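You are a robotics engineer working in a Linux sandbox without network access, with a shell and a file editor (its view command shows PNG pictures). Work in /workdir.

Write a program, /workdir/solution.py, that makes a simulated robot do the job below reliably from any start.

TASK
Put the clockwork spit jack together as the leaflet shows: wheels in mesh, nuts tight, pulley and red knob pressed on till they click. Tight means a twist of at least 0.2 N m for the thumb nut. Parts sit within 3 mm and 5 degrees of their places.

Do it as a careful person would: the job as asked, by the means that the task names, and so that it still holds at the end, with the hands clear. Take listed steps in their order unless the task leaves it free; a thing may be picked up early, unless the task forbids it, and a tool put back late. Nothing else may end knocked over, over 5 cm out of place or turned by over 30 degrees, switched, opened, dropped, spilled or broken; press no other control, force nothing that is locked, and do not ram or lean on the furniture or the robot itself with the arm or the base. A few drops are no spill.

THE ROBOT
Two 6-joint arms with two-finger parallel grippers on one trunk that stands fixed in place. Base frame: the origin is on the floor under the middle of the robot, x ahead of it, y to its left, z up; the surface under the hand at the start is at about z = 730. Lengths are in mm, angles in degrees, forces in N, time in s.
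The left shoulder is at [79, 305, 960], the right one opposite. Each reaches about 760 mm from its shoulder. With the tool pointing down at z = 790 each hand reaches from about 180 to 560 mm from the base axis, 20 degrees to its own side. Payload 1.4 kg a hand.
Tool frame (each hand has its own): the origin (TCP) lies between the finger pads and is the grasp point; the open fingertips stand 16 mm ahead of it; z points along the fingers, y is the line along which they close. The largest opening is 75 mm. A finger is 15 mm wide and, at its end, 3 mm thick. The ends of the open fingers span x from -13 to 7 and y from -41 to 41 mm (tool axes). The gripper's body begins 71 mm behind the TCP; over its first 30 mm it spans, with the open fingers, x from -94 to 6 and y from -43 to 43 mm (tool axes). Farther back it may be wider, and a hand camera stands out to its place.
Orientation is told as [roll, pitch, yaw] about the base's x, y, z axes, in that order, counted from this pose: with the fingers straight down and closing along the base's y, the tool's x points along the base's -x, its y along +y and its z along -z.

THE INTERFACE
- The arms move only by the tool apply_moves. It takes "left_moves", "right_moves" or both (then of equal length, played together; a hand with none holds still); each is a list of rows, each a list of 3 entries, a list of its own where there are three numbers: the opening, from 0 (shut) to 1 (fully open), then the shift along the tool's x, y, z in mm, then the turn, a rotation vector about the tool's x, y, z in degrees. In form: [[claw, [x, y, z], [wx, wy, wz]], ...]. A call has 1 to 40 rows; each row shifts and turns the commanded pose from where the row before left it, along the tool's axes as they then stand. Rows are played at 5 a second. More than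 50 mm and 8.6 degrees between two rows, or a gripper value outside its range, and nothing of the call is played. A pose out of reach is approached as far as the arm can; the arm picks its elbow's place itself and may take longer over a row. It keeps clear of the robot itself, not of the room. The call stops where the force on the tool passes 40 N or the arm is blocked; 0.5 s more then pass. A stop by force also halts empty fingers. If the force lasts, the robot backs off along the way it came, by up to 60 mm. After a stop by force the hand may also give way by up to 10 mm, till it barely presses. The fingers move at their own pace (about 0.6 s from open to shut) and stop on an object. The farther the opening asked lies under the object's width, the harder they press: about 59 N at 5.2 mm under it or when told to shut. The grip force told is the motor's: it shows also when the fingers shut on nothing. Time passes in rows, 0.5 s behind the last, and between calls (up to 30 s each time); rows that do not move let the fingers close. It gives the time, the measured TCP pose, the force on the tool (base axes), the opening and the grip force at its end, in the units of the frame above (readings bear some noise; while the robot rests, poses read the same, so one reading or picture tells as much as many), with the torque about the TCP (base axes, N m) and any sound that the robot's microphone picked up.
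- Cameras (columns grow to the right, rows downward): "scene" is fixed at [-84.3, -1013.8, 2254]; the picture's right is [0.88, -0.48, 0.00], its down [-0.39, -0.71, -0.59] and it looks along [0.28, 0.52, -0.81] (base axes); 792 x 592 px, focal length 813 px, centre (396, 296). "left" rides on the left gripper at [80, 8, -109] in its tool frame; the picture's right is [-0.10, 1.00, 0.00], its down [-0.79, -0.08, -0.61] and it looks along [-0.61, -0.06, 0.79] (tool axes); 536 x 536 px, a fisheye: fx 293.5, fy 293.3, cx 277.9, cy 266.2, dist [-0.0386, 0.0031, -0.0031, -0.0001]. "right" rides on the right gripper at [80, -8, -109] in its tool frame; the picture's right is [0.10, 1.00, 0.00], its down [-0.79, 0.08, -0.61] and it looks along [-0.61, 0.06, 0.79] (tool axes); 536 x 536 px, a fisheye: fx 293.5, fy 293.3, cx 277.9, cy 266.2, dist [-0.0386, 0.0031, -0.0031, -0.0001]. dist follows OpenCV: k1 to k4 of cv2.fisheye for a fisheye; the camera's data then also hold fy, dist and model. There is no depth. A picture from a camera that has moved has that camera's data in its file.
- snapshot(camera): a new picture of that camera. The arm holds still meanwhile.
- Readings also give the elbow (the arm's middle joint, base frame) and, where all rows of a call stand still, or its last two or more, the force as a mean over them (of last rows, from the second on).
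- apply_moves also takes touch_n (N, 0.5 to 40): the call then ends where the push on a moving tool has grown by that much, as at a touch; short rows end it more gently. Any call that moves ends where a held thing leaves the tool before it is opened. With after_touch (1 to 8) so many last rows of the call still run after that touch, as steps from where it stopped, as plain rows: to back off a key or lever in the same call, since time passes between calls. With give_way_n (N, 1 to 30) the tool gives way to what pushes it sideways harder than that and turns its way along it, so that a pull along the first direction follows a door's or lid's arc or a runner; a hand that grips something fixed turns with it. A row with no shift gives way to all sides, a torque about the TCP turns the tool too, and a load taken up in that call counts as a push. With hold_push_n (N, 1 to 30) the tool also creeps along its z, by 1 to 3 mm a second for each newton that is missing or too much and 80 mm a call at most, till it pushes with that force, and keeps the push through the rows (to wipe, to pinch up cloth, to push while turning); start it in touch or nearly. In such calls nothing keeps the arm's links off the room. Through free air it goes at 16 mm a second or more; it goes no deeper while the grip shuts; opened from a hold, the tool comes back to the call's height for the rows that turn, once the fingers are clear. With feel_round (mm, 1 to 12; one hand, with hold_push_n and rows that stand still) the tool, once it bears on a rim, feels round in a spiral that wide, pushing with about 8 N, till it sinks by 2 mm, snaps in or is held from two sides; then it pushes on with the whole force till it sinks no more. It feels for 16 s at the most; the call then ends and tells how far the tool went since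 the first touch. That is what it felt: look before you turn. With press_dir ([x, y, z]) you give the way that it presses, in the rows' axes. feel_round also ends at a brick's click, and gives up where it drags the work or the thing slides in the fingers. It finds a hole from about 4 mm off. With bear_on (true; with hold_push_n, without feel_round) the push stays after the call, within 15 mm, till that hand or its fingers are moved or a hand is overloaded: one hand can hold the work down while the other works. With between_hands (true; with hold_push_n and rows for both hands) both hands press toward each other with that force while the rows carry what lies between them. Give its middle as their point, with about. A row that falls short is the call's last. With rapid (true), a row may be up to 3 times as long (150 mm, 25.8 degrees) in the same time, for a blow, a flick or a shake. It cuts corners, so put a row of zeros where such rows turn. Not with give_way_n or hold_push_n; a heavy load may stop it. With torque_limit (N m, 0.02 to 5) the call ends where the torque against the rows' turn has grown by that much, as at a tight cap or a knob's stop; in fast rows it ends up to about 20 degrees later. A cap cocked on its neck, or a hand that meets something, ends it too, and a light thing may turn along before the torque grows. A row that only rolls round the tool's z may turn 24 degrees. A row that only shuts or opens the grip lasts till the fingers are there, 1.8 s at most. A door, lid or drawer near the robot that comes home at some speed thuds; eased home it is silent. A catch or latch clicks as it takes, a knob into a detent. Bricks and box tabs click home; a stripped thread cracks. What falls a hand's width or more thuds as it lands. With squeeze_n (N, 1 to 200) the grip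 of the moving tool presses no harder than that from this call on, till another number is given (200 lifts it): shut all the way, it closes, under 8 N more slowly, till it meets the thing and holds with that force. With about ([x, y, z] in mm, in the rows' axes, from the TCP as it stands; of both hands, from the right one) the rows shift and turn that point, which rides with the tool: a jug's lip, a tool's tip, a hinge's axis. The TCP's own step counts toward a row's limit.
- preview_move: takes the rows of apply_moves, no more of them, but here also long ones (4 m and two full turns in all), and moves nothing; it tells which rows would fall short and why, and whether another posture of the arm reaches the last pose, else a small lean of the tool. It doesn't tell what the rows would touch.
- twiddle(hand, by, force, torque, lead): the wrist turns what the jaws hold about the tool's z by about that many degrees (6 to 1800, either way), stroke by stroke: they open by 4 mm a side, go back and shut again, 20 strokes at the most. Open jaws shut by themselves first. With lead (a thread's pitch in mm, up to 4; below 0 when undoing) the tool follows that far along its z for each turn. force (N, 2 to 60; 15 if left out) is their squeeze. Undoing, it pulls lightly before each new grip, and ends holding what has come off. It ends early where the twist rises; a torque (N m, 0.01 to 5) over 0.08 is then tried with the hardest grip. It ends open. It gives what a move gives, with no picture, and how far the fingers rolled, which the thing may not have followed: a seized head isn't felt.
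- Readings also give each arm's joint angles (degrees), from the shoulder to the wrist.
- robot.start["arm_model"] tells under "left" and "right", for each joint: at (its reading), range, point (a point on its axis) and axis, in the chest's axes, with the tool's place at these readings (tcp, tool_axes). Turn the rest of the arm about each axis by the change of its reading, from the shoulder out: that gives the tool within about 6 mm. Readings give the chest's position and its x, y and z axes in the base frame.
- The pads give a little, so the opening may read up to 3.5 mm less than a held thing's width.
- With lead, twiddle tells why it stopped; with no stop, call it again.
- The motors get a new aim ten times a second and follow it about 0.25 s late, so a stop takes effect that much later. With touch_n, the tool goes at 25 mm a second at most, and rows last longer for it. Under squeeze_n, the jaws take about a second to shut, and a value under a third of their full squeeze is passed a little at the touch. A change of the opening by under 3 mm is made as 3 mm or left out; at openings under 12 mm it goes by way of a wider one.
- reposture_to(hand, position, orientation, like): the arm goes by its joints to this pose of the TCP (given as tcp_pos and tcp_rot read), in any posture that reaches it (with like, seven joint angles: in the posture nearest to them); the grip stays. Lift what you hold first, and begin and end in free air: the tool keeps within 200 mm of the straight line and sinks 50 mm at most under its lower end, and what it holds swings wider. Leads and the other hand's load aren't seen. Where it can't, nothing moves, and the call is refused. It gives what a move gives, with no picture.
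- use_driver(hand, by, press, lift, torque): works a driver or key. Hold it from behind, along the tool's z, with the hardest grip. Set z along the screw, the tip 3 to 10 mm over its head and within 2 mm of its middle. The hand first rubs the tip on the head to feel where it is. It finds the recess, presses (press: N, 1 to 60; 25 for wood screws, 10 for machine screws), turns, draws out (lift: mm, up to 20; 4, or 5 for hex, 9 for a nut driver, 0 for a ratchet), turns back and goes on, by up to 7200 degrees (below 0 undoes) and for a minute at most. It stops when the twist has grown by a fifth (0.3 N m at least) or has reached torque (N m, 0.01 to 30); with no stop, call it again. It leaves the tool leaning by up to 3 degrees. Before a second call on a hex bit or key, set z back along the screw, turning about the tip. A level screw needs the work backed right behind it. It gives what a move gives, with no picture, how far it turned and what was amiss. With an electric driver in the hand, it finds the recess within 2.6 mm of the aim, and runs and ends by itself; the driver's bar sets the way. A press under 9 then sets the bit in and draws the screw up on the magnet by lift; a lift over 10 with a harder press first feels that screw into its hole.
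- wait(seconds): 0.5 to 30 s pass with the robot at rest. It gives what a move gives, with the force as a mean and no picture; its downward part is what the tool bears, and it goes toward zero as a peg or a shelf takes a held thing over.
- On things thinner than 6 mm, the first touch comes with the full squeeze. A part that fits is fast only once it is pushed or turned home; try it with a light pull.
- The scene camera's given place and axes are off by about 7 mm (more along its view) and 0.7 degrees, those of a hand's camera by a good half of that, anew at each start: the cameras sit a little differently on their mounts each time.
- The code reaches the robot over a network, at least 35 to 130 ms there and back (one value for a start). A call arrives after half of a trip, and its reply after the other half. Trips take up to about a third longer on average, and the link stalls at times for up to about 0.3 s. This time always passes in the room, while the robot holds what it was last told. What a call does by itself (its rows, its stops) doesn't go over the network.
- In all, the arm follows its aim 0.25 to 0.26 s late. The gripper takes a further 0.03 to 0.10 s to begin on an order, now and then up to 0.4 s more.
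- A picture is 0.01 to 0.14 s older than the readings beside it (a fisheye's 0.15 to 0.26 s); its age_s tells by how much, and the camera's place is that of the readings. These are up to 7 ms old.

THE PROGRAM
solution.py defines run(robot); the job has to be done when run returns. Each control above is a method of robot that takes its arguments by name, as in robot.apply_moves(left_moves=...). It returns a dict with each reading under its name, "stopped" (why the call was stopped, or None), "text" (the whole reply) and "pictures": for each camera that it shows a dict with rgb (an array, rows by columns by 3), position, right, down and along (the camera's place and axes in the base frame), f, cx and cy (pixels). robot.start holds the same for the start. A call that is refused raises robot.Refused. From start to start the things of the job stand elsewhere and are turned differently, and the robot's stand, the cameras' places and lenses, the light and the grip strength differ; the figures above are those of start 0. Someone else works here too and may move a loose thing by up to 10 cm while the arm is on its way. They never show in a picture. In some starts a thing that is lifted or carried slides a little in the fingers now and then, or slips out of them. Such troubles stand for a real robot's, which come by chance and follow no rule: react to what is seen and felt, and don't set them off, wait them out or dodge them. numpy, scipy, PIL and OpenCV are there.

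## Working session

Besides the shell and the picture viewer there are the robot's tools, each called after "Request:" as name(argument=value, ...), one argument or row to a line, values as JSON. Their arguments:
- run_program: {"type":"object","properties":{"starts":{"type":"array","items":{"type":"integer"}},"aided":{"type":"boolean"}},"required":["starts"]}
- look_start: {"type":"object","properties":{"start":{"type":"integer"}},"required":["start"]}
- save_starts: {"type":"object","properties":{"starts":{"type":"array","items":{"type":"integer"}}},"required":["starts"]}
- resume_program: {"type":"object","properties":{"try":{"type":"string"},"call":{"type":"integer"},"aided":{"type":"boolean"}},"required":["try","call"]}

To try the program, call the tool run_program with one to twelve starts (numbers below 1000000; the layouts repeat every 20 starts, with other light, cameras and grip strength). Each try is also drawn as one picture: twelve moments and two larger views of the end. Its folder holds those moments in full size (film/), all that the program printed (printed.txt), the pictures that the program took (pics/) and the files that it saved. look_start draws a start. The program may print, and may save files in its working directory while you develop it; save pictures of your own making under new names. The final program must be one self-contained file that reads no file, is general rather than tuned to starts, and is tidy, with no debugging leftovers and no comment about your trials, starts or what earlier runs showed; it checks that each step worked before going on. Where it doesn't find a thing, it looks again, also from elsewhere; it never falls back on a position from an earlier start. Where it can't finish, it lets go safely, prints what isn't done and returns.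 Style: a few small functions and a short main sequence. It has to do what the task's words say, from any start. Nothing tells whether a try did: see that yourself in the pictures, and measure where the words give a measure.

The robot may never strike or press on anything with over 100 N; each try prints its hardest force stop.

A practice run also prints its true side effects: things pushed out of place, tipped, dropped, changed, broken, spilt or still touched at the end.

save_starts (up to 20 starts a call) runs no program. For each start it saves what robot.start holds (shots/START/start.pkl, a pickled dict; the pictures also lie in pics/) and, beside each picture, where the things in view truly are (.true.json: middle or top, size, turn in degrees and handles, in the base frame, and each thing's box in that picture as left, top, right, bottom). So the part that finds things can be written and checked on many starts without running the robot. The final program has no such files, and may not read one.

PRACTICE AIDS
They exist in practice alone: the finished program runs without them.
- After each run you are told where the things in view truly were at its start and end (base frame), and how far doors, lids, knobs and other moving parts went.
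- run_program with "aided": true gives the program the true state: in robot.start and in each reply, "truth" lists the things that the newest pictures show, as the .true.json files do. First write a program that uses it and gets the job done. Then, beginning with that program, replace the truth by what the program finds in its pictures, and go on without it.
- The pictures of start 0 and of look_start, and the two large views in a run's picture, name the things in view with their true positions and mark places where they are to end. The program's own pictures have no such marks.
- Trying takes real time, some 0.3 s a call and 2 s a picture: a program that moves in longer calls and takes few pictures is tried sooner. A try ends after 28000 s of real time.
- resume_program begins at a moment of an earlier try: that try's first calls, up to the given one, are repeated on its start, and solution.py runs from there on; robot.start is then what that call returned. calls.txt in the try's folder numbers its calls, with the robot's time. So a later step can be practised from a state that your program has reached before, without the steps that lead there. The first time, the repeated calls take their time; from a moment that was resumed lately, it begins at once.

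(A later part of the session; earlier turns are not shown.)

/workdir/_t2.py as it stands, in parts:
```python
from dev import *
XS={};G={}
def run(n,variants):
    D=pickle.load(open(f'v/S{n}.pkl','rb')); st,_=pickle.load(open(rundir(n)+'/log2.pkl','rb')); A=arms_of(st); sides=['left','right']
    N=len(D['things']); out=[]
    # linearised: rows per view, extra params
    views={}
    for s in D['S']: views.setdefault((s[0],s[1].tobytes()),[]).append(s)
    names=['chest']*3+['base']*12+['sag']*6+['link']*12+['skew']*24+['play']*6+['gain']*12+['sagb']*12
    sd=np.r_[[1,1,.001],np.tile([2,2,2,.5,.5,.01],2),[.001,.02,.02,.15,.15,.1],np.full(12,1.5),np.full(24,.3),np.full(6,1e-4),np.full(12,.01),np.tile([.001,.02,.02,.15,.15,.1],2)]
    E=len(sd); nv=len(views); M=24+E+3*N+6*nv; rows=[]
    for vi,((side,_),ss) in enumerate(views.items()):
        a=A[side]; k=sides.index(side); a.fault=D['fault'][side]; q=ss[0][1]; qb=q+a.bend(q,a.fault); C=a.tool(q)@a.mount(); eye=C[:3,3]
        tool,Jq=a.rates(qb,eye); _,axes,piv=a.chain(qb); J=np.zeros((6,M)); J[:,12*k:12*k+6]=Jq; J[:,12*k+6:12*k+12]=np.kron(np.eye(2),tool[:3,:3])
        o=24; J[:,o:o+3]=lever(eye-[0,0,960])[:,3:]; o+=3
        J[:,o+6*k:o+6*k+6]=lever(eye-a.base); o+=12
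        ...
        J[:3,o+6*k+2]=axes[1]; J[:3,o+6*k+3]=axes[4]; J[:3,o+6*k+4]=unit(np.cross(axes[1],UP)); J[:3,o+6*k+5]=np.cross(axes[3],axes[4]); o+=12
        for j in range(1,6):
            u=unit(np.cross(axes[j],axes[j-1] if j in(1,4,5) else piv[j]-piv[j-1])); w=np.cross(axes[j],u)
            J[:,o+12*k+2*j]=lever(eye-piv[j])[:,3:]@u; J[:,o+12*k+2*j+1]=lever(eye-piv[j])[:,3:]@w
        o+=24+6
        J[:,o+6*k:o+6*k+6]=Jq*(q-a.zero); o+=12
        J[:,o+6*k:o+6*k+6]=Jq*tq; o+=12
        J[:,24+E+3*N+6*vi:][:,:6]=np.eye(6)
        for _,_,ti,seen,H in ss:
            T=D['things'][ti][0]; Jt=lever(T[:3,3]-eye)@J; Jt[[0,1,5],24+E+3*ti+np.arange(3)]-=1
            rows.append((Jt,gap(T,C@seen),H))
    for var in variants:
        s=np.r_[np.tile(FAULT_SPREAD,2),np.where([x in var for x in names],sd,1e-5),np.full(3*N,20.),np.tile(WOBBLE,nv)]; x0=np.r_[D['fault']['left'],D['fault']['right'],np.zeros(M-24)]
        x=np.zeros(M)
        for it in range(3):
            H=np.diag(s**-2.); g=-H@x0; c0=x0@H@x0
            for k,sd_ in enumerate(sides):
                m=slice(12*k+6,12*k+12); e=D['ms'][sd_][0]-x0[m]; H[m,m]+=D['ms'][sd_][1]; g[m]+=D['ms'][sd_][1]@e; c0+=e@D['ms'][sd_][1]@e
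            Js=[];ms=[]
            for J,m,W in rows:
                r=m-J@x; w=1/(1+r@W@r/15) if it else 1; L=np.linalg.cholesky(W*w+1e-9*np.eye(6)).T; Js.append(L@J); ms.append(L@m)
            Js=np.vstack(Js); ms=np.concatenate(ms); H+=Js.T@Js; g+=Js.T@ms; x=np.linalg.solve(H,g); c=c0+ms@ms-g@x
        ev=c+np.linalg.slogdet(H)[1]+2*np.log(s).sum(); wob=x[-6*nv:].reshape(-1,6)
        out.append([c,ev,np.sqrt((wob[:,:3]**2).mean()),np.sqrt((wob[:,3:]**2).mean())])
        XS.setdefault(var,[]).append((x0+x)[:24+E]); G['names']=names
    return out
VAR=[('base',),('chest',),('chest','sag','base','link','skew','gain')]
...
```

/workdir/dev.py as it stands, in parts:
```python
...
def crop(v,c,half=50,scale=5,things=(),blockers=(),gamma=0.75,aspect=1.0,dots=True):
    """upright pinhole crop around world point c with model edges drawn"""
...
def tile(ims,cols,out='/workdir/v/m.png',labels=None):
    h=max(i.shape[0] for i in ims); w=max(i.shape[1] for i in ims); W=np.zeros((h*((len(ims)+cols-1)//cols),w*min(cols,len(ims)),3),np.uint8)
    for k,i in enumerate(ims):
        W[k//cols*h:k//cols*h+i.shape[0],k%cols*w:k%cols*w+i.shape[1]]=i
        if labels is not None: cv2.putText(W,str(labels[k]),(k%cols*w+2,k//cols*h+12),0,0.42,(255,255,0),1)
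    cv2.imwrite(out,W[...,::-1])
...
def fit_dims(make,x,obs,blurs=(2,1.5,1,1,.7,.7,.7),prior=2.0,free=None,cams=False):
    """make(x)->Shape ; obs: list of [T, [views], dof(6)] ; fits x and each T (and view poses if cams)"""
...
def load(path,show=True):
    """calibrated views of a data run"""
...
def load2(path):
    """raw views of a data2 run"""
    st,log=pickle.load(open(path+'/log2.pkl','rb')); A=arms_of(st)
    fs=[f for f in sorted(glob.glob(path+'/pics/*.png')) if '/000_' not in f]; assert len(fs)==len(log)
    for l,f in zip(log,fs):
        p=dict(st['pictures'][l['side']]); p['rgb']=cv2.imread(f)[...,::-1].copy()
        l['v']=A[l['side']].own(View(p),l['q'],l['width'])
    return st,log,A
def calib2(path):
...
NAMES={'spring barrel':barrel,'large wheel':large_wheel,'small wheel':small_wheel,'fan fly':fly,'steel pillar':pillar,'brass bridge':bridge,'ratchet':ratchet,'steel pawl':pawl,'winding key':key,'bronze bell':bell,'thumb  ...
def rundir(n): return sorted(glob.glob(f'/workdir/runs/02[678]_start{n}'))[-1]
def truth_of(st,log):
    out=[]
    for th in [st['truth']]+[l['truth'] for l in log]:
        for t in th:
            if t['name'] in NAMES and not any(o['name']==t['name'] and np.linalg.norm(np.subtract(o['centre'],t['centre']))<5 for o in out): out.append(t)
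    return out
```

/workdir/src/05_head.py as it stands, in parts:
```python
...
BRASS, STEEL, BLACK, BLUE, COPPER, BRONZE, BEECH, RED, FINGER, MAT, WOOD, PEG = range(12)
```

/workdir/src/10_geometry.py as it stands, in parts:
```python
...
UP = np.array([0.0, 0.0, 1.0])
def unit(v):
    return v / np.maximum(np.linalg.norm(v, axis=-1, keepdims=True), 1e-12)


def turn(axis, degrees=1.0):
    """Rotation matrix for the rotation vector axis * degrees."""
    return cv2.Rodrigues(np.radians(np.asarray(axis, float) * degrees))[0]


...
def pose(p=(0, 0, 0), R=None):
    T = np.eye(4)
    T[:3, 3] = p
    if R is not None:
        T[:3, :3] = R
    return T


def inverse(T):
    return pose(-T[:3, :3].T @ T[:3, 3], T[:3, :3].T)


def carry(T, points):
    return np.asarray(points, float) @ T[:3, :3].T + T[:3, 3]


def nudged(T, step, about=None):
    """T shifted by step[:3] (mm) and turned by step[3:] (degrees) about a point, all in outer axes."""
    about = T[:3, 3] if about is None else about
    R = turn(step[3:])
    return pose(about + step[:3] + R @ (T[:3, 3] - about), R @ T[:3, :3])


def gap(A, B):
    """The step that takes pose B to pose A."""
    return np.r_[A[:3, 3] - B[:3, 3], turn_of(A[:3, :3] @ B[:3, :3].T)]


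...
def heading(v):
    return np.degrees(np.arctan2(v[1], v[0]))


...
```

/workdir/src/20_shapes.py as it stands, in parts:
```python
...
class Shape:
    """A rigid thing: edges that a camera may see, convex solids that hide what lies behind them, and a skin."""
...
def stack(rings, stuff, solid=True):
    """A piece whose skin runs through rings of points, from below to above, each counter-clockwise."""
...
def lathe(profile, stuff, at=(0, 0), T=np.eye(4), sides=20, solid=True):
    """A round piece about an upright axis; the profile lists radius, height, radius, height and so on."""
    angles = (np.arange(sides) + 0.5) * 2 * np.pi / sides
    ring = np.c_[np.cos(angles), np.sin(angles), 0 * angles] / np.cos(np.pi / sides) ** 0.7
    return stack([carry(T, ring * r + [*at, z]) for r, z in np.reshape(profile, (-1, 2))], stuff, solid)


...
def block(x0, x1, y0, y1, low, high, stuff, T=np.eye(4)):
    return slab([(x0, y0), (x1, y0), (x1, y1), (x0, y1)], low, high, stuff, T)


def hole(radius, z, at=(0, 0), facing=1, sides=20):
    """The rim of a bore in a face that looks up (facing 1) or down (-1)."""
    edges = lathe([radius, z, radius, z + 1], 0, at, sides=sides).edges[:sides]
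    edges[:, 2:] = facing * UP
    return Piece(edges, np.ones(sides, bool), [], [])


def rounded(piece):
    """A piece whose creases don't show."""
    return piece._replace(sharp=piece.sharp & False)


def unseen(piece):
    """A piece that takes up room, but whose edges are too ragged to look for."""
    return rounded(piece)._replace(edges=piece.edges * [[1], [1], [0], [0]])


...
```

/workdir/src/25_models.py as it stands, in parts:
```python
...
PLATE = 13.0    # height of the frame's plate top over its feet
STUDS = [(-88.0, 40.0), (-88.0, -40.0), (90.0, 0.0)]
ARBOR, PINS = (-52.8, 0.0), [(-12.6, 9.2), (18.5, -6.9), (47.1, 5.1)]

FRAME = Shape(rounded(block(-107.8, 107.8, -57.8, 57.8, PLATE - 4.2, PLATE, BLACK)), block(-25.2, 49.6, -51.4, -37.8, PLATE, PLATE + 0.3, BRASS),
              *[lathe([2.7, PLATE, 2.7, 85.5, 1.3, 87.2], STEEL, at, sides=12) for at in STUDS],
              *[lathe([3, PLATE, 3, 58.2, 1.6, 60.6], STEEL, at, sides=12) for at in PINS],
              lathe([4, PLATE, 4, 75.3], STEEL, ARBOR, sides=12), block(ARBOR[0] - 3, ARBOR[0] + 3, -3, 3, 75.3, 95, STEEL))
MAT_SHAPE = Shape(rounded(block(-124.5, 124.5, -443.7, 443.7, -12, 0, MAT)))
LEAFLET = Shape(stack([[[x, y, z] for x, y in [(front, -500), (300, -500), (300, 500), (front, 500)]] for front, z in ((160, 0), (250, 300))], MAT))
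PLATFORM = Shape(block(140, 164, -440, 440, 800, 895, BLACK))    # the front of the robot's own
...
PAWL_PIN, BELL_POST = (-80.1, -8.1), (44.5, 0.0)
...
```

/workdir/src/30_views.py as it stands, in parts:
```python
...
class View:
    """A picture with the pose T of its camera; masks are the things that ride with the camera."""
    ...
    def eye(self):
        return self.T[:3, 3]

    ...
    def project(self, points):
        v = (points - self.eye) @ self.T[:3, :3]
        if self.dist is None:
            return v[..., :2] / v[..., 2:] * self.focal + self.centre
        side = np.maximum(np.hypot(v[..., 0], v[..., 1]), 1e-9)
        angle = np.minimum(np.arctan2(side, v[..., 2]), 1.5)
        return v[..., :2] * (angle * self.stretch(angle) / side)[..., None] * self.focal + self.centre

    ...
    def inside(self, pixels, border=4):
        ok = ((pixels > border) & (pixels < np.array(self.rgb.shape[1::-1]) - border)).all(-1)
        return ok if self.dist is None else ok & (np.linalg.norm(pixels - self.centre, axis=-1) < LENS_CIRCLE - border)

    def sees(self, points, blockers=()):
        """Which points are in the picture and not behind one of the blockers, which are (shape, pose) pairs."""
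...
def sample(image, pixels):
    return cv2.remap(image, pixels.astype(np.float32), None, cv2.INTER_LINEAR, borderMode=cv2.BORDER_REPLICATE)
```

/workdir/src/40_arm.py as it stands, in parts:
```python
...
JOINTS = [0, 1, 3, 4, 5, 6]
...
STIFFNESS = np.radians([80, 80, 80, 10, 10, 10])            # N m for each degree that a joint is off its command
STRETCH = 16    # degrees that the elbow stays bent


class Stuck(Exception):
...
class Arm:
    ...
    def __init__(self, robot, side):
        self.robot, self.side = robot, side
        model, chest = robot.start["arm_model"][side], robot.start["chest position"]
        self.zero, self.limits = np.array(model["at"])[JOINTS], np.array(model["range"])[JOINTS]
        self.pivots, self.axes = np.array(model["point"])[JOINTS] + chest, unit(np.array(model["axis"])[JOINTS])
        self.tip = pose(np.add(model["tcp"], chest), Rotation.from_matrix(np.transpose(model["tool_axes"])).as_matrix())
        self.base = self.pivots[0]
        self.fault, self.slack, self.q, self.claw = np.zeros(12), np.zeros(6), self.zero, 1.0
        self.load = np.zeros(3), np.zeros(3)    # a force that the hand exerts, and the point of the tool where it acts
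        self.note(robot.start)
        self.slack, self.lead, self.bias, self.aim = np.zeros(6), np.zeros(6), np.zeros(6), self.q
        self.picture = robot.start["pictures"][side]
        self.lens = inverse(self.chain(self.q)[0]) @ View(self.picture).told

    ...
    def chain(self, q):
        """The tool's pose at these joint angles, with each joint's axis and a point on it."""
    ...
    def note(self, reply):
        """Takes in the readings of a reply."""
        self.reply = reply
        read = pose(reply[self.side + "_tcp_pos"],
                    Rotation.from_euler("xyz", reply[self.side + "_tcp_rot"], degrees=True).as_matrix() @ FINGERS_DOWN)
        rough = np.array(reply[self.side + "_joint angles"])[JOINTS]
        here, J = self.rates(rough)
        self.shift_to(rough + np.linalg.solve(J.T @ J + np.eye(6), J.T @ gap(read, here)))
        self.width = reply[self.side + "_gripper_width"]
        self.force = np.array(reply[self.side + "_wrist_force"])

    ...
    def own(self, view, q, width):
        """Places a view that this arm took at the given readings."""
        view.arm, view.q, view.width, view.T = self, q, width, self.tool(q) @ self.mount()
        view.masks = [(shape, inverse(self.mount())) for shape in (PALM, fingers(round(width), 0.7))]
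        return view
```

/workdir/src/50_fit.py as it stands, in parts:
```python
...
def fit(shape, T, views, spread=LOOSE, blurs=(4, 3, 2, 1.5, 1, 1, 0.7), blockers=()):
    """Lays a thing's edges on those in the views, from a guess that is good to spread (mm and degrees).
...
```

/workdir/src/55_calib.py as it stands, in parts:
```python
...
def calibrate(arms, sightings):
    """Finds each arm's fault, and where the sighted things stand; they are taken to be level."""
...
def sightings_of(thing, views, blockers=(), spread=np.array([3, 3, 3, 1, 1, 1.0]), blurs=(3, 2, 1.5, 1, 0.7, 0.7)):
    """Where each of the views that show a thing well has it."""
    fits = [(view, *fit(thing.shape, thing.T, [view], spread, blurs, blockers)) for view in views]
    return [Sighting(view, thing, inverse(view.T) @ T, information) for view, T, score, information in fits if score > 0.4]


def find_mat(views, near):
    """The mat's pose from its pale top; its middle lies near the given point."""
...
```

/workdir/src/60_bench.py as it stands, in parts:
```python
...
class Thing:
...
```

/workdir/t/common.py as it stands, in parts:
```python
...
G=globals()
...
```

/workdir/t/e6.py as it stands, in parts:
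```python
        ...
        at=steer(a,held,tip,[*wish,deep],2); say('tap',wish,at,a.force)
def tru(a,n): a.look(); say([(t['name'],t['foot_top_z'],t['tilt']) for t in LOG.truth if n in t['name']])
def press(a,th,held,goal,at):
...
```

```bash
cd /workdir && python3 - <<'EOF'
s=open('_t2.py').read()
s=s.replace("    for s in D['S']: views","    for s in [s for s in D['S'] if s[2]!=N-1 or MATOK]: views")
s=s.replace("        XS.setdefault","""        P=np.array([carry(T,NAMES[t['name']].shape.middle)[:2]+x[24+E+3*i:][:2] for i,(T,t) in enumerate(D['things'][:-1])])@[1,1j]; Q=np.array([t['centre'][:2] for T,t in D['things'][:-1]])@[1,1j]
        ok=np.ones(len(P),bool)
        for _ in range(3):
            z=np.polyfit(Q[ok],P[ok],1); r=np.abs(np.polyval(z,Q)-P); ok=r<3
        out[-1]+=[(abs(z[0])-1)*100,np.sqrt((r[ok]**2).mean()),(~ok).sum()]
        XS.setdefault""")
s=s[:s.index("VAR=")]+'''VAR=[(),('chest',),('chest','base'),('chest','sag'),('chest','sag','base','link','skew','gain')]
np.set_printoptions(precision=3)
for MATOK in (1,0):
  XS={}
  R=np.array([run(n,VAR) for n in range(0,20)]); names=np.array(['fault']*24+G['names'])
  for v,r in zip(VAR,R.mean(0)): print(v,r)
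  for v in VAR[2:4]:
    X=np.array(XS[v])
    for k in v:
        f=100 if k in('gain','sag') else 1
        print(' ',k,'mean',X.mean(0)[names==k]*f)
'''
open('_t3.py','w').write(s)
EOF
python3 _t3.py
```

```text
() [ 595.743 1460.974    0.491    0.082    0.868    0.486    0.   ]
('chest',) [ 479.747 1365.044    0.457    0.063    0.874    0.53     0.   ]
('chest', 'base') [ 434.896 1335.342    0.402    0.055    0.902    0.49     0.1  ]
('chest', 'sag') [ 466.83  1356.331    0.427    0.059    0.882    0.545    0.   ]
('chest', 'sag', 'base', 'link', 'skew', 'gain') [ 361.479 1346.273    0.294    0.041    0.971    0.527    0.15 ]
  chest mean [ 0.003 -0.661 -0.   ]
  base mean [-0.185  1.102  1.595  0.135  0.098  0.    -0.231 -1.149  1.677 -0.105 -0.068 -0.   ]
  chest mean [-0.011 -0.739  0.   ]
  sag mean [ 0.    -2.462 -0.907  6.452 10.16  -1.186]
() [ 280.526 1032.106    0.379    0.056    0.564    0.463    0.05 ]
('chest',) [200.654 971.468   0.335   0.043   0.476   0.447   0.   ]
('chest', 'base') [181.532 965.014   0.309   0.04    0.509   0.401   0.15 ]
('chest', 'sag') [193.015 967.488   0.312   0.041   0.485   0.454   0.   ]
('chest', 'sag', 'base', 'link', 'skew', 'gain') [143.633 995.262   0.236   0.029   0.604   0.452   0.2  ]
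  chest mean [ 0.039 -0.671 -0.   ]
  base mean [-0.096  1.068 -0.165 -0.027 -0.006 -0.    -0.124 -1.093 -0.297 -0.005 -0.202  0.   ]
  chest mean [ 0.001 -0.819  0.   ]
  sag mean [ 0.    -1.606 -0.488  3.618 15.778 -0.412]
```

```bash
cd /workdir && python3 - <<'EOF'
s=open('_t3.py').read()
s=s.replace("if s[2]!=N-1 or MATOK]","if s[2]<N-2 and 'bridge' not in D['things'][s[2]][1]['name']]")
s=s.replace("            Js=[];ms=[]\n","""            Js=[];ms=[]
            P0=np.array([carry(T,NAMES[t['name']].shape.middle)[:2] for T,t in D['things'][:-2]])@[1,1j]; Q=np.array([t['centre'][:2] for T,t in D['things'][:-2]])@[1,1j]
            z=np.polyfit(Q,P0,1); rot=z[0]/abs(z[0]); Qr=Q*rot; Qr+=(P0-Qr).mean(); e=Qr-P0; rel=Qr-Qr.mean()
            Gm=np.array([np.tile([1,0],len(Q)),np.tile([0,1],len(Q)),np.c_[-rel.imag,rel.real].ravel()]).T; Pj=(np.eye(len(Gm))-Gm@np.linalg.pinv(Gm))/.4
            Jp=np.zeros((len(Gm),M)); Jp[:,[24+E+3*i+j for i in range(len(Q)) for j in (0,1)]]=Pj; Js.append(Jp); ms.append(Pj@np.c_[e.real,e.imag].ravel())
""")
s=s.replace("        for _,_,ti,seen,H in ss:","        cams.append((side,q,C,J))\n        for _,_,ti,seen,H in ss:").replace("rows=[]","rows=[]; cams=[]")
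s=s.replace("        XS.setdefault","        CAM[n]=({(sd_,q.tobytes()):nudged(C,J@x) for sd_,q,C,J in cams},[(nudged(T,np.array([*x[24+E+3*i:][:2],0,0,0,0])),t) for i,(T,t) in enumerate(D['things'])])\n        XS.setdefault").replace("XS={};G={}","XS={};G={};CAM={}")
s=s[:s.index("VAR=")]+'''VAR=[(),('chest',),('chest','base'),('chest','sag'),('chest','sag','base','link','skew','gain'),('chest',)]
np.set_printoptions(precision=3)
R=np.array([run(n,VAR) for n in range(0,20)]); names=np.array(['fault']*24+G['names'])
for v,r in zip(VAR,R.mean(0)): print(v,r)
for v in VAR[1:5]:
    X=np.array(XS[v])
    for k in ('fault',)+v:
        f=100 if k in('gain','sag') else 1
        print(' ',k,'mean',X.mean(0)[names==k]*f)
pickle.dump(CAM,open('v/cam.pkl','wb'))
'''
open('_t4.py','w').write(s)
EOF
python3 _t4.py
cat > _t.py <<'EOF'
from dev import *
CAM=pickle.load(open('v/cam.pkl','rb')); om=[];of=[];ob=[]
for n in (3,6,7,9,11,13,15,16):
    st,log,A=load2(rundir(n)); D=pickle.load(open(f'v/S{n}.pkl','rb')); cams,th=CAM[n]; V=[]
    for k,a in A.items(): a.fault=D['fault'][k]
    for l in log:
        v=A[l['side']].own(l['v'],l['q'],l['width']); k=(l['side'],l['q'].tobytes())
        if k in cams: v.T=cams[k]; V.append(v)
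    om.append([th[-1][0],V,[5,5,.01,.01,.01,1]]); of.append([th[-2][0],[v for v in V if np.linalg.norm(v.eye-th[-2][0][:3,3])<320],[5,5,.01,.01,.01,1]])
    T=[T for T,t in th[:-1] if 'bridge' in t['name']][0]; ob.append([T,[v for v in V if np.linalg.norm(v.eye-T[:3,3])<320],[5,5,.01,.01,.01,1]])
print(fit_dims(lambda x:Shape(rounded(block(-x[0],x[0],-x[1],x[1],-12+x[3],x[2],MAT))),[124.5,443.7,0,0],om,prior=5))
def mk(x):
    return Shape(rounded(block(-x[0],x[0],-x[1],x[1], PLATE - 4.2+x[2], PLATE+x[3], BLACK)), block(-25.2+x[4], 49.6+x[5], -51.4+x[6], -37.8+x[7], PLATE+x[3], PLATE + 0.3+x[3], BRASS),
              *[lathe([2.7, PLATE, 2.7, 85.5+x[8], 1.3, 87.2+x[8]], STEEL, np.add(at,x[10+2*i:][:2]), sides=12) for i,at in enumerate(STUDS)],
              *[lathe([3, PLATE, 3, 58.2+x[9], 1.6, 60.6+x[9]], STEEL, np.add(at,x[16+2*i:][:2]), sides=12) for i,at in enumerate(PINS)],
              lathe([4, PLATE, 4, 75.3+x[24]], STEEL, np.add(ARBOR,x[22:24]), sides=12), block(ARBOR[0] - 3+x[22], ARBOR[0] + 3+x[22], -3+x[23], 3+x[23], 75.3+x[24], 95+x[25], STEEL))
print(fit_dims(mk,[107.8,57.8]+[0]*24,of,blurs=(1.5,1,.7,.7)))
def mb(x):
    return Shape(block(-102+x[0], -72.1+x[1], -51.8-x[2], 51.8+x[2], x[6], 4.9+x[7], BRASS), block(-72.1+x[1], 104.3+x[3], -18.4+x[4], 18.9+x[5], x[6], 4.9+x[7], BRASS),
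               *[hole(3.5, 4.9+x[7], at) for at in STUDS], hole(4.5, 4.9+x[7], ARBOR), hole(5.9, 4.9+x[7], PINS[0]),
               lathe([2.5, 4.9, 2.5, 16.5+x[8], 1.3, 18+x[8]], STEEL, np.add(PAWL_PIN,x[9:11]), sides=12), lathe([4.8, 4.9, 4.8, 26.2+x[11]], STEEL, np.add(BELL_POST,x[13:15]), sides=12),
               lathe([2.9, 26.2+x[11], 2.9, 43.5+x[12], 1.5, 45.2+x[12]], STEEL, np.add(BELL_POST,x[13:15]), sides=12))
print(fit_dims(mb,[0]*15,ob,blurs=(1.5,1,.7,.7)))
EOF
time python3 _t.py
```

```text
() [149.94  753.247   0.302   0.036   0.081   0.455   0.6  ]
('chest',) [122.086 736.132   0.274   0.031   0.061   0.47    0.05 ]
('chest', 'base') [113.096 736.461   0.255   0.029   0.059   0.497   0.05 ]
('chest', 'sag') [118.153 734.971   0.26    0.029   0.059   0.472   0.05 ]
('chest', 'sag', 'base', 'link', 'skew', 'gain') [ 89.914 765.839   0.197   0.022   0.044   0.477   0.25 ]
('chest',) [122.086 736.132   0.274   0.031   0.061   0.47    0.05 ]
  fault mean [ 0.08   0.006 -0.007 -0.158  0.361  0.204  1.201  0.933 -2.836 -0.148 -0.115 -0.013  0.003  0.154 -0.299  0.034  0.118 -0.049  1.22   0.539 -0.483 -0.016 -0.296 -0.078]
  chest mean [-0.006 -0.658  0.   ]
  fault mean [ 0.006 -0.267 -0.157  0.152  0.334  0.193  1.222  0.937 -2.875 -0.142 -0.121 -0.019  0.038  0.035 -0.306  0.076  0.085 -0.065  1.239  0.532 -0.509 -0.026 -0.298 -0.072]
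  chest mean [-0.091 -0.477  0.   ]
  base mean [-0.019 -0.137 -1.385  0.143 -0.093 -0.     0.068  0.176 -0.843  0.009 -0.17   0.   ]
  fault mean [ 0.081  0.01   0.009 -0.178  0.367  0.203  1.182  0.918 -2.659 -0.149 -0.13  -0.018  0.012  0.149 -0.273  0.007  0.125 -0.043  1.183  0.555 -0.297 -0.012 -0.304 -0.076]
  chest mean [-0.009 -0.67   0.   ]
  sag mean [ 0.    -0.14  -0.107  7.576 14.472  2.352]
  fault mean [ 0.021 -0.161 -0.136 -0.109  0.284  0.195  1.183  0.967 -2.651 -0.129 -0.142 -0.004  0.015  0.003 -0.166 -0.142  0.116 -0.066  1.158  0.574 -0.207 -0.011 -0.289 -0.064]
  chest mean [-0.008 -0.524  0.   ]
  sag mean [ 0.    -0.246 -0.108  5.475  2.455  0.584]
  base mean [ 0.009 -0.18  -0.329  0.064  0.045 -0.     0.086  0.22  -0.255 -0.044 -0.21   0.   ]
  link mean [-0.62  -0.224 -0.234 -0.139 -0.418 -0.046 -0.342  0.071 -0.03   0.19  -0.151  0.053]
  skew mean [ 0.     0.    -0.042  0.001 -0.032  0.001  0.008  0.002  0.022  0.007  0.04  -0.065  0.     0.     0.02  -0.002  0.016 -0.039 -0.069  0.045  0.047  0.01   0.078 -0.001]
  gain mean [-0.053 -0.165 -0.111  0.011 -0.217 -0.07   0.056  0.005 -0.155 -0.142 -0.249 -0.101]
score 0.6726014581851031 sd [0.02 0.04 0.03 0.11]
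[124.3  440.14  -0.38   2.43]
score 0.6095280413359365 sd [0.02 0.02 0.05 0.03 0.06 0.06 0.02 0.03 0.08 0.07 0.04 0.04 0.04 0.04 0.04 0.04 0.05 0.05 0.05 0.05 0.05 0.05 0.03 0.03 0.1  0.08]
[107.21  57.28  -1.2   -0.59  -0.19  -0.12  -0.25  -0.32  -1.06  -0.47  -0.13   0.15  -0.12   0.15  -0.08   0.19  -0.26  -0.03  -0.29   0.15  -0.37   0.08  -0.24   0.19  -0.77  -0.56]
score 0.5253914209943144 sd [0.06 0.06 0.04 0.09 0.05 0.05 0.06 0.04 0.28 0.13 0.1  0.23 0.28 0.09 0.08]
[ 0.45 -0.07 -0.09  0.19 -0.1   0.13  0.55 -0.22 -0.88  0.16  0.32 -0.21  0.38 -0.22  0.2 ]
real	0m12.451s
user	0m13.836s
sys	0m0.960s
```

```bash
cd /workdir && python3 - <<'EOF'
s=open('src/25_models.py').read()
s=s.replace("ARBOR, PINS = (-52.8, 0.0), [(-12.6, 9.2), (18.5, -6.9), (47.1, 5.1)]","ARBOR, PINS = (-52.9, 0.0), [(-12.8, 9.0), (18.3, -6.9), (46.9, 5.0)]")
a=s.index("FRAME = Shape("); b=s.index("LEAFLET =")
s=s[:a]+'''FRAME = Shape(rounded(block(-107.1, 107.3, -57.4, 57.2, 7.6, 12.4, BLACK)), block(-25.3, 49.6, -51.8, -38.3, 12.4, 12.7, BRASS),
              *[lathe([2.7, 12.4, 2.7, 84.5, 1.3, 86.2], STEEL, at, sides=12) for at in STUDS],
              *[lathe([3, 12.4, 3, 57.7, 1.6, 60.1], STEEL, at, sides=12) for at in PINS],
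              lathe([4, 12.4, 4, 74.5], STEEL, ARBOR, sides=12), block(ARBOR[0] - 3, ARBOR[0] + 3, -3, 3, 74.5, 94.4, STEEL))
MAT_SHAPE = Shape(rounded(block(-124.2, 124.2, -440, 440, -10, -0.2, MAT)))
'''+s[b:]
open('src/25_models.py','w').write(s)
s=open('src/40_arm.py').read()
s=s.replace('''STRETCH = 16    # degrees that the elbow stays bent
''','''STRETCH = 16    # degrees that the elbow stays bent
TRUNK = nudged(np.eye(4), np.array([0, 0, 0, 0, -0.66, 0]), 960 * UP)    # the trunk leans back a little, which no reading tells
''')
s=s.replace('''self.pivots, self.axes = np.array(model["point"])[JOINTS] + chest, unit(np.array(model["axis"])[JOINTS])
        self.tip = pose(''','''self.pivots, self.axes = carry(TRUNK, np.add(model["point"], chest))[JOINTS], unit(model["axis"] @ TRUNK[:3, :3].T)[JOINTS]
        self.tip = TRUNK @ pose(''')
s=s.replace("inverse(self.chain(self.q)[0]) @ View(self.picture).told","inverse(self.chain(self.q)[0]) @ TRUNK @ View(self.picture).told")
s=s.replace('''        read = pose(reply[self.side + "_tcp_pos"],
                    Rotation''','''        read = TRUNK @ pose(reply[self.side + "_tcp_pos"],
                            Rotation''')
open('src/40_arm.py','w').write(s)
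EOF
cat >> dev.py <<'EOF'
def cached(n,redo=False):
    """views calibrated on frame and mat; truth in the calibrated world"""
    f=f'/workdir/v/C{n}.pkl'
    if redo or not os.path.exists(f):
        st,log,A,fr=calib2(rundir(n)); V=[l['v'] for l in log if l['tag']!='claw']; mat=Thing(MAT_SHAPE,find_mat(V,fr.T[:3,3])[0])
        for it in range(2):
            m=calibrate(list(A.values()),sightings_of(fr,[v for v in V if np.linalg.norm(v.eye-fr.middle)<400])+sightings_of(mat,V,[fr.body]))
            for l in log: A[l['side']].own(l['v'],l['q'],l['width'])
        print(n,len(m),np.percentile(m,[25,50,75,90]),flush=True)
        pickle.dump(({k:(a.fault,a.mount_seen) for k,a in A.items()},fr.T,mat.T),open(f,'wb'))
    st,log,A=load2(rundir(n)); F,frT,matT=pickle.load(open(f,'rb'))
    for k,a in A.items(): a.fault,a.mount_seen=F[k]
    V=[A[l['side']].own(l['v'],l['q'],l['width']) for l in log if l['tag']!='claw']; th=truth_of(st,log)
    t=[t for t in th if 'frame' in t['name']][0]; R=matT[:3,:3]; W=pose(frT[:3,3]-R@[*t['centre'][:2],742],R); W[2,3]=0
    for t in th: t['c']=carry(W,t['centre']); t['kind']=NAMES[t['name']]; t['yaw']+=heading(W[:3,0])
    return A,V,frT,matT,th
EOF
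cat > _s.py <<'EOF'
from dev import *
for n in range(int(sys.argv[1]),20,2):
    A,V,F,M,th=cached(n,True); P=[]
    for v in V:
        g=carry(M,np.stack(np.meshgrid(np.arange(-130,130,.5),np.arange(-450,450,.5),[3.],indexing='ij'),-1)[:,:,0]); im=sample(v.rgb,v.project(g)); g=g[::8,::8]
        ok=v.sees(g.reshape(-1,3)).reshape(g.shape[:2])&(np.linalg.norm(g-v.eye,axis=2)<330); ok=cv2.resize(cv2.erode(ok.astype(np.uint8),np.ones((3,3))),im.shape[1::-1],interpolation=0)>0
        P.append((im*ok[...,None].astype(np.float32),ok)) if not P else P.append((P[-1][0]+im*ok[...,None],P.pop()[1]+ok*1.))
    cv2.imwrite(f'v/mat{n}.png',(P[0][0]/np.maximum(P[0][1],1)[...,None])[...,::-1])
    b=[t for t in th if t['kind'] is bridge][0]; print(n,carry(inverse(M),b['c']),carry(inverse(M),F[:3,3]))
EOF
export OMP_NUM_THREADS=1 OPENBLAS_NUM_THREADS=1; time (python3 _s.py 0 > v/o0.txt & python3 _s.py 1 > v/o1.txt; wait); cat v/o0.txt v/o1.txt
python3 - <<'EOF'
from dev import *
m=np.median([cv2.imread(f'v/mat{n}.png') for n in range(20)],0).astype(np.uint8); cv2.imwrite('v/m.png',m)
g=m[...,2].astype(np.float32); d=cv2.GaussianBlur(g,(0,0),12)-cv2.GaussianBlur(g,(0,0),2.5)
for i,j in np.argwhere((d==cv2.dilate(d,np.ones((21,21))))&(d>25)): print(i/2-130,j/2-450,round(d[i,j]),end=' | ')
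EOF
```

```text
0 61 [ 2.85  4.91  9.45 13.29]
0 [  40.97 -324.58   33.99] [12.97  1.42  0.  ]
2 62 [2.05 3.1  4.72 7.45]
2 [  40.41 -324.36   34.01] [12.41  1.64 -0.  ]
4 59 [1.91 3.08 4.95 6.79]
4 [  40.94 -324.84   33.99] [12.94  1.16  0.  ]
6 61 [1.71 2.45 4.18 6.46]
6 [  40.56 -324.06   34.02] [15.56 -8.06 -0.  ]
8 62 [ 2.33  4.34  7.46 11.19]
8 [  40.48 -323.42   34.  ] [12.48  2.58  0.  ]
10 60 [2.23 3.83 6.21 8.71]
10 [  40.67 -325.08   34.03] [12.67  0.92 -0.  ]
12 60 [ 2.96  4.44  7.35 10.39]
12 [  40.69 -324.84   33.99] [12.69  1.16  0.  ]
14 61 [ 2.42  4.62  8.49 16.39]
14 [  40.51 -322.5    33.99] [12.51  3.5   0.  ]
16 61 [ 1.77  4.24  7.99 13.09]
16 [  40.8  -324.33   34.03] [10.8  14.67 -0.  ]
18 60 [ 3.39  5.41  9.11 17.41]
18 [  41.3  -324.64   33.99] [13.3   1.36  0.  ]
1 58 [ 2.85  4.82  7.   11.27]
1 [  40.15 -325.62   33.93] [32.15 17.38  0.01]
3 60 [2.36 3.75 6.04 7.86]
3 [  40.56 -324.86   33.98] [12.56  1.14 -0.  ]
5 62 [ 2.57  4.04  7.07 11.92]
5 [  41.08 -324.82   34.01] [13.08  1.18 -0.  ]
7 59 [ 1.72  3.6   5.67 10.2 ]
7 [  37.54 -324.3    34.  ] [53.54  8.7   0.  ]
9 60 [1.81 3.33 5.2  6.1 ]
9 [  40.2  -324.36   34.01] [12.2   1.64 -0.  ]
11 59 [1.64 2.9  4.46 5.43]
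11 [  40.87 -324.27   34.04] [12.87  1.73 -0.  ]
13 60 [1.68 3.63 5.49 9.06]
13 [  40.24 -324.39   34.01] [12.24  1.61 -0.  ]
15 61 [ 1.9   3.35  6.51 10.97]
15 [  40.09 -325.37   33.99] [ 21.09 -18.37  -0.  ]
17 59 [ 2.26  3.87  6.94 11.47]
17 [  40.6  -324.13   34.  ] [12.6   1.87  0.  ]
19 60 [1.8  3.25 5.68 8.74]
19 [  40.76 -324.25   34.01] [12.76  1.75 -0.  ]
-130.0 -171.5 28 | -130.0 327.5 29 | -130.0 366.0 27 | -129.0 320.0 30 | -129.0 342.0 29 | -129.0 355.5 28 | -128.5 -402.0 26 | -128.5 -367.5 26 | -128.5 256.5 28 | -128.5 296.5 27 | -128.0 -422.5 25 | -128.0 -412.0 25 | -97.5 -267.5 95 | -97.5 -208.5 90 | -97.5 -150.5 100 | -96.5 159.5 90 | -96.5 218.0 96 | -96.5 280.0 89 | -96.5 335.5 91 | -96.5 390.5 87 | -68.0 446.5 26 | -46.0 -156.5 35 | -41.5 -31.5 50 | -41.5 6.0 51 | -41.0 -43.5 47 | -41.0 -24.0 50 | -41.0 64.0 26 | -40.5 76.0 25 | -39.5 -102.0 47 | -39.5 105.0 40 | -34.5 418.5 85 | -29.5 -321.5 98 | -29.5 354.5 81 | -24.5 272.0 63 | -18.5 109.0 25 | -10.0 108.5 27 | -4.5 180.0 69 | 7.5 -103.5 28 | 15.0 -103.5 28 | 16.0 -396.5 54 | 22.0 -103.0 28 | 32.5 -103.0 27 | 33.5 107.0 27 | 68.5 -394.5 37 | 70.5 -102.0 56 | 71.5 -46.0 34 | 71.5 -27.5 34 | 71.5 35.0 33 | 71.5 74.5 35 | 71.5 82.5 34 | 71.5 104.0 51 | 72.0 -76.0 30 | 72.0 -63.0 32 | 72.0 -11.5 35 | 72.0 -4.5 34 | 72.0 19.5 34 | 72.0 56.0 30 | 93.5 447.5 36 | 95.0 -446.0 28 | 124.0 -123.5 31 | 124.0 -101.5 30 | 124.0 140.5 28 | 124.5 -290.0 27 | 124.5 -289.5 27 | 124.5 -276.5 27 | 124.5 -206.0 27 | 124.5 -182.0 29 | 124.5 -160.5 29 | 124.5 -83.0 29 | 124.5 -65.0 27 | 124.5 -41.0 26 | 124.5 -16.0 27 | 124.5 -0.5 27 | 124.5 11.5 26 | 124.5 119.0 27 | 124.5 132.0 25 | 125.0 -305.5 29 | 125.0 251.0 26 | 125.0 269.5 26 | [ WARN:0@7.862] global loadsave.cpp:1063 imwrite_ Unsupported depth image for selected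 encoder is fallbacked to CV_8U.
[ WARN:0@8.138] global loadsave.cpp:1063 imwrite_ Unsupported depth image for selected encoder is fallbacked to CV_8U.

real	1m20.781s
user	2m39.419s
sys	0m0.615s
```

View /workdir/v/m.png

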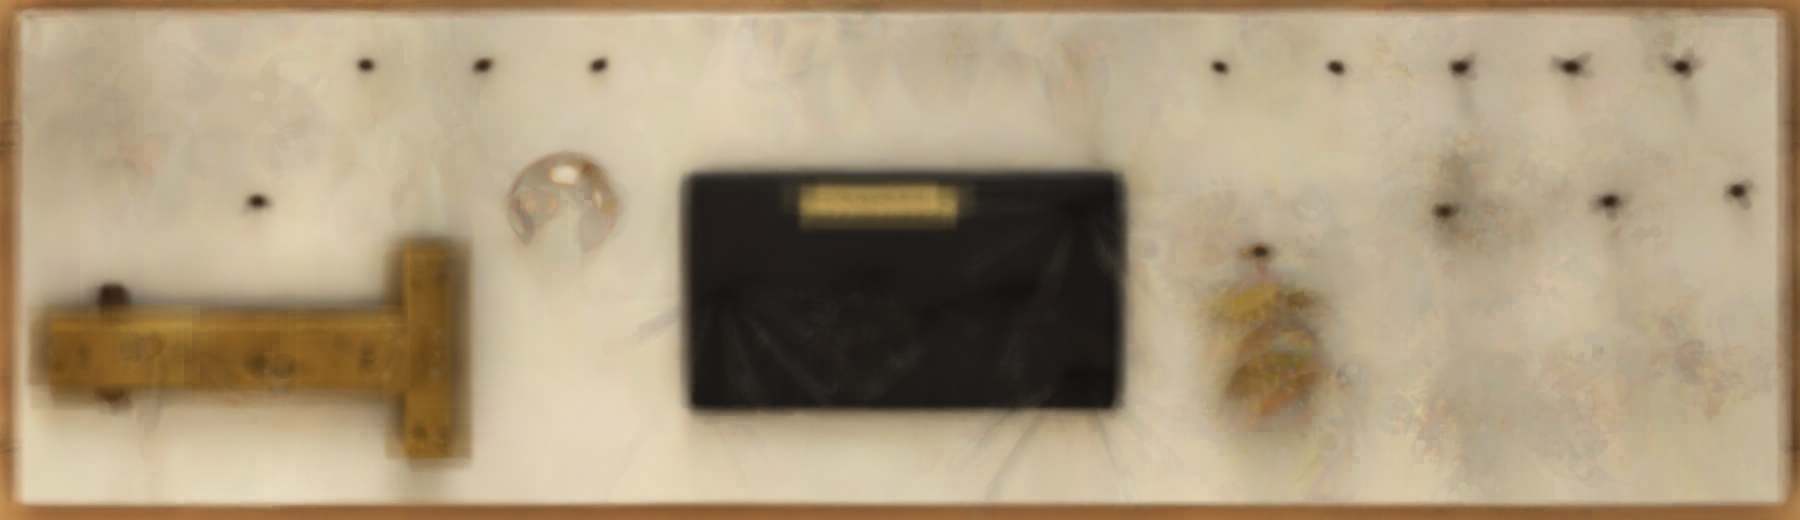

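```bash
cd /workdir && cat > _t.py <<'EOF'
from dev import *
PG=[(-97.5,-267.5),(-97.5,-208.5),(-97.5,-150.5),(-96.5,159.5),(-96.5,218),(-96.5,280),(-96.5,335.5),(-96.5,390.5),(-34.5,418.5),(-29.5,354.5),(-24.5,272),(-4.5,180),(-29.5,-321.5),(-27,-168)]
D=[cached(n) for n in (3,6,7,9,12,15,1,8)]; ims=[]
for p in PG:
    obs=[]; best=(1e9,)
    for A,V,F,M,th in D:
        c=carry(M,[*p,8])
        if min(np.linalg.norm((t['c']-c)[:2]) for t in th)<42: continue
        vs=[v for v in V if np.linalg.norm(v.eye-c)<300 and v.sees(c[None],[(FRAME,F)])[0]]
        obs.append([M.copy(),vs,[.5,.5,.01,.01,.01,.01]])
        for v in vs: best=min(best,(np.linalg.norm(v.eye-c)-1.2*np.linalg.norm((v.eye-c)[:2]),id(v),v,M))
    mk=lambda x:Shape(lathe([x[2],0,x[2],x[3]],PEG,x[:2],sides=10))
    R=[]
    for h in (10,16,22):
        x=fit_dims(mk,[*p,2.5,h],obs,blurs=(2,1.5,1,1,.7),prior=3); R.append(x)
    print(np.array(R).round(1).tolist()); v,M=best[2:]
    ims.append(crop(v,carry(M,[*p,10]),25,4,[(mk(R[1]),M)]))
A,V,F,M,th=D[0]
for p in [(40,-393),(40,-236)]:
  c=carry(M,[*p,6]); vs=sorted([v for v in V if np.linalg.norm(v.eye-c)<420 and v.sees(c[None],[(FRAME,F)])[0]],key=lambda v:-np.linalg.norm((v.eye-c)[:2]))
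  ims+=[crop(v,c,70,1.43) for v in vs[:7]]
tile(ims,7)
EOF
python3 _t.py | grep -v score
```

```text
[[-97.8, -267.1, 2.6, 5.6], [-97.7, -267.1, 2.6, 15.2], [-97.7, -267.1, 2.7, 21.4]]
[[-98.0, -208.4, 2.4, 9.6], [-97.6, -208.6, 2.7, 15.9], [-97.4, -208.4, 2.7, 19.9]]
[[-97.6, -151.0, 2.6, 5.7], [-97.6, -150.9, 2.5, 12.7], [-97.6, -151.0, 2.5, 20.5]]
[[-96.7, 159.7, 2.3, 6.9], [-96.8, 159.7, 2.3, 12.2], [-96.6, 159.8, 2.3, 21.3]]
[[-96.7, 217.7, 2.4, 7.3], [-96.6, 217.8, 2.4, 15.8], [-96.7, 217.7, 2.4, 19.9]]
[[-96.6, 279.9, 2.6, 12.4], [-96.6, 279.8, 2.6, 13.0], [-96.6, 280.0, 2.6, 20.4]]
[[-96.7, 335.4, 2.6, 12.8], [-96.8, 335.4, 2.5, 13.5], [-96.9, 335.4, 2.6, 18.9]]
[[-96.6, 390.5, 2.5, 13.2], [-96.7, 390.5, 2.5, 13.5], [-96.6, 390.6, 2.5, 22.0]]
[[-34.5, 418.6, 2.6, 13.0], [-34.5, 418.6, 2.6, 13.0], [-34.5, 418.6, 2.6, 22.0]]
[[-29.4, 354.7, 2.5, 12.6], [-29.4, 354.7, 2.5, 14.0], [-29.3, 354.4, 2.5, 20.5]]
[[-24.4, 272.2, 2.7, 12.6], [-24.4, 272.2, 2.6, 12.9], [-24.4, 272.1, 2.7, 21.6]]
[[-4.4, 180.0, 2.6, 12.7], [-4.4, 180.0, 2.6, 13.1], [-4.5, 180.1, 2.7, 19.9]]
[[-29.4, -321.6, 2.4, 9.5], [-29.4, -321.6, 2.4, 14.0], [-29.4, -321.5, 2.5, 19.7]]
[[-26.5, -169.3, 2.9, 9.4], [-26.2, -168.8, 2.9, 14.1], [-26.4, -169.0, 2.8, 22.0]]
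```

View /workdir/v/m.png

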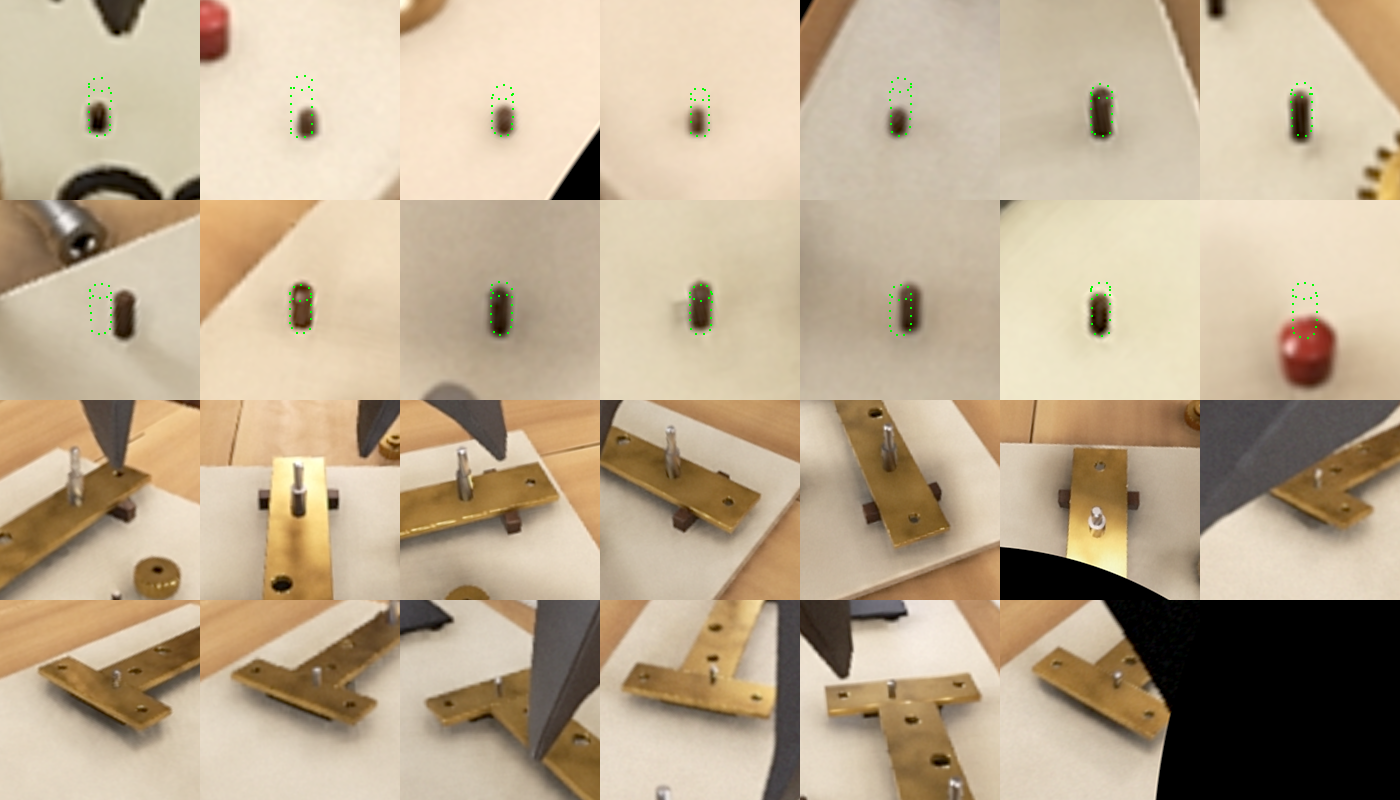

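```bash
cd /workdir && python3 - <<'EOF'
s=open('src/25_models.py').read()
s=s.replace('''MAT_SHAPE = Shape(rounded(block(-124.2, 124.2, -440, 440, -10, -0.2, MAT)))
''','''PEGS = [(-97.7, -267.1, 6), (-97.7, -208.5, 6), (-97.7, -151, 6), (-29.4, -321.6, 9.5), (-96.7, 159.7, 7), (-96.7, 217.7, 7), (-96.7, 279.9, 13),
        (-96.7, 335.4, 13), (-96.7, 390.5, 13), (-34.5, 418.6, 13), (-29.4, 354.7, 13), (-24.4, 272.2, 13), (-4.4, 180, 13)]
BLOCKS = (40.6, -324.3, 12)    # where the bridge lies on its two blocks
MAT_SHAPE = Shape(rounded(block(-124.2, 124.2, -440, 440, -10, -0.2, MAT)), *[unseen(block(12, 70, y - 6, y + 6, 0, 12, PEG)) for y in (-393, -236)],
                  *[rounded(lathe([2.5, 0, 2.5, height - 1, 1.5, height], PEG, (x, y), sides=8)) for x, y, height in PEGS])
''')
open('src/25_models.py','w').write(s)
EOF
cat > _s.py <<'EOF'
from dev import *
for n in range(int(sys.argv[1]),20,2):
    A,V,F,M,th=cached(n,True); E={}; dz=[]
    for t in th:
        k=t['kind']
        if k in(frame,bridge) or t.get('tilt',0)>1: continue
        R=turn(UP,t['yaw']); T=pose(t['c']-R@k.shape.middle,R); T[2,3]=t['foot_top_z'][0]; c=t['c']
        vs=[v for v in V if np.linalg.norm(v.eye-c)<330 and v.sees(c[None])[0] and v.inside(v.project(c),30)]
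        if not vs: print('unseen',t['name']); continue
        T,sc,_=fit(k.shape,T,vs,np.array([5,5,.01,.01,.01,5])); dz.append(fit(k.shape,T,vs,np.array([5,5,5,.01,.01,5]))[0][2,3]-T[2,3])
        for v in vs:
            T1,sc,_=fit(k.shape,T,[v],np.array([5,5,.01,.01,.01,.01]))
            if sc>.4: E.setdefault(V.index(v),[]).append(gap(T1,T)[:2])
    e=np.linalg.norm(np.concatenate(list(E.values())),axis=1)
    print(n,'err',np.percentile(e,[50,90,100]),'dz',np.percentile(dz,[0,50,100]),[(i,np.median(x,0).round(1).tolist(),len(x)) for i,x in E.items() if np.linalg.norm(np.median(x,0))>2.2],flush=True)
EOF
export OMP_NUM_THREADS=1 OPENBLAS_NUM_THREADS=1; time (python3 _s.py 0 > v/o0.txt & python3 _s.py 1 > v/o1.txt; wait); cat v/o0.txt v/o1.txt | grep -E 'err|unseen'
```

```text
0 err [0.73 1.87 2.73] dz [-1.3  -0.1   1.55] [(27, [-2.4, 0.9], 2), (17, [1.0, -2.3], 1), (25, [1.8, -1.8], 1)]
2 err [0.7  1.43 4.83] dz [-1.7  -0.3   0.44] [(22, [3.5, -3.3], 1)]
4 err [0.75 1.39 1.81] dz [-1.29 -0.12  0.31] []
6 err [0.74 1.39 3.57] dz [-1.13  0.2   0.65] [(22, [2.0, -2.9], 1)]
8 err [0.73 1.41 2.59] dz [-1.49 -0.23  1.12] []
10 err [0.8  1.67 2.52] dz [-1.25 -0.68  0.07] []
12 err [0.78 1.25 1.83] dz [-1.38  0.01  0.37] []
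14 err [0.78 2.74 5.27] dz [-2.35  0.31  3.75] [(7, [-0.0, 2.8], 3), (13, [-0.1, 2.3], 2), (15, [3.0, 2.2], 1), (22, [3.4, -2.6], 2), (23, [3.4, -0.7], 2)]
16 err [0.99 2.64 3.98] dz [-2.25 -0.99  0.59] [(32, [-2.5, -0.0], 5), (22, [-0.5, -2.4], 1)]
18 err [1.07 2.34 3.32] dz [-1.96 -1.08  0.51] [(30, [-2.9, -0.1], 1), (28, [1.9, -1.2], 3), (14, [2.8, 1.8], 1)]
1 err [0.86 1.86 3.7 ] dz [-1.33 -0.77  0.75] [(21, [0.8, -2.4], 1)]
3 err [0.73 1.69 2.44] dz [-1.12 -0.2   0.71] []
5 err [0.73 1.58 2.85] dz [-1.88  0.38  0.9 ] []
7 err [0.68 1.8  4.1 ] dz [-0.85 -0.32  0.37] []
9 err [0.82 1.54 2.24] dz [-1.34 -0.32  0.53] []
11 err [0.64 1.   2.25] dz [-1.17 -0.23  0.24] [(16, [0.7, 2.1], 1)]
13 err [0.76 1.78 2.9 ] dz [-1.42 -0.23  0.92] []
15 err [0.78 1.54 4.01] dz [-1.09 -0.27  2.33] [(33, [2.4, -2.3], 2)]
17 err [0.77 1.65 3.02] dz [-1.81 -0.22  0.74] [(7, [-2.8, -1.1], 1), (9, [0.7, -2.2], 1)]
19 err [0.66 1.29 2.36] dz [-1.22 -0.11  0.39] []
real	1m20.786s
user	2m36.918s
sys	0m0.592s
```

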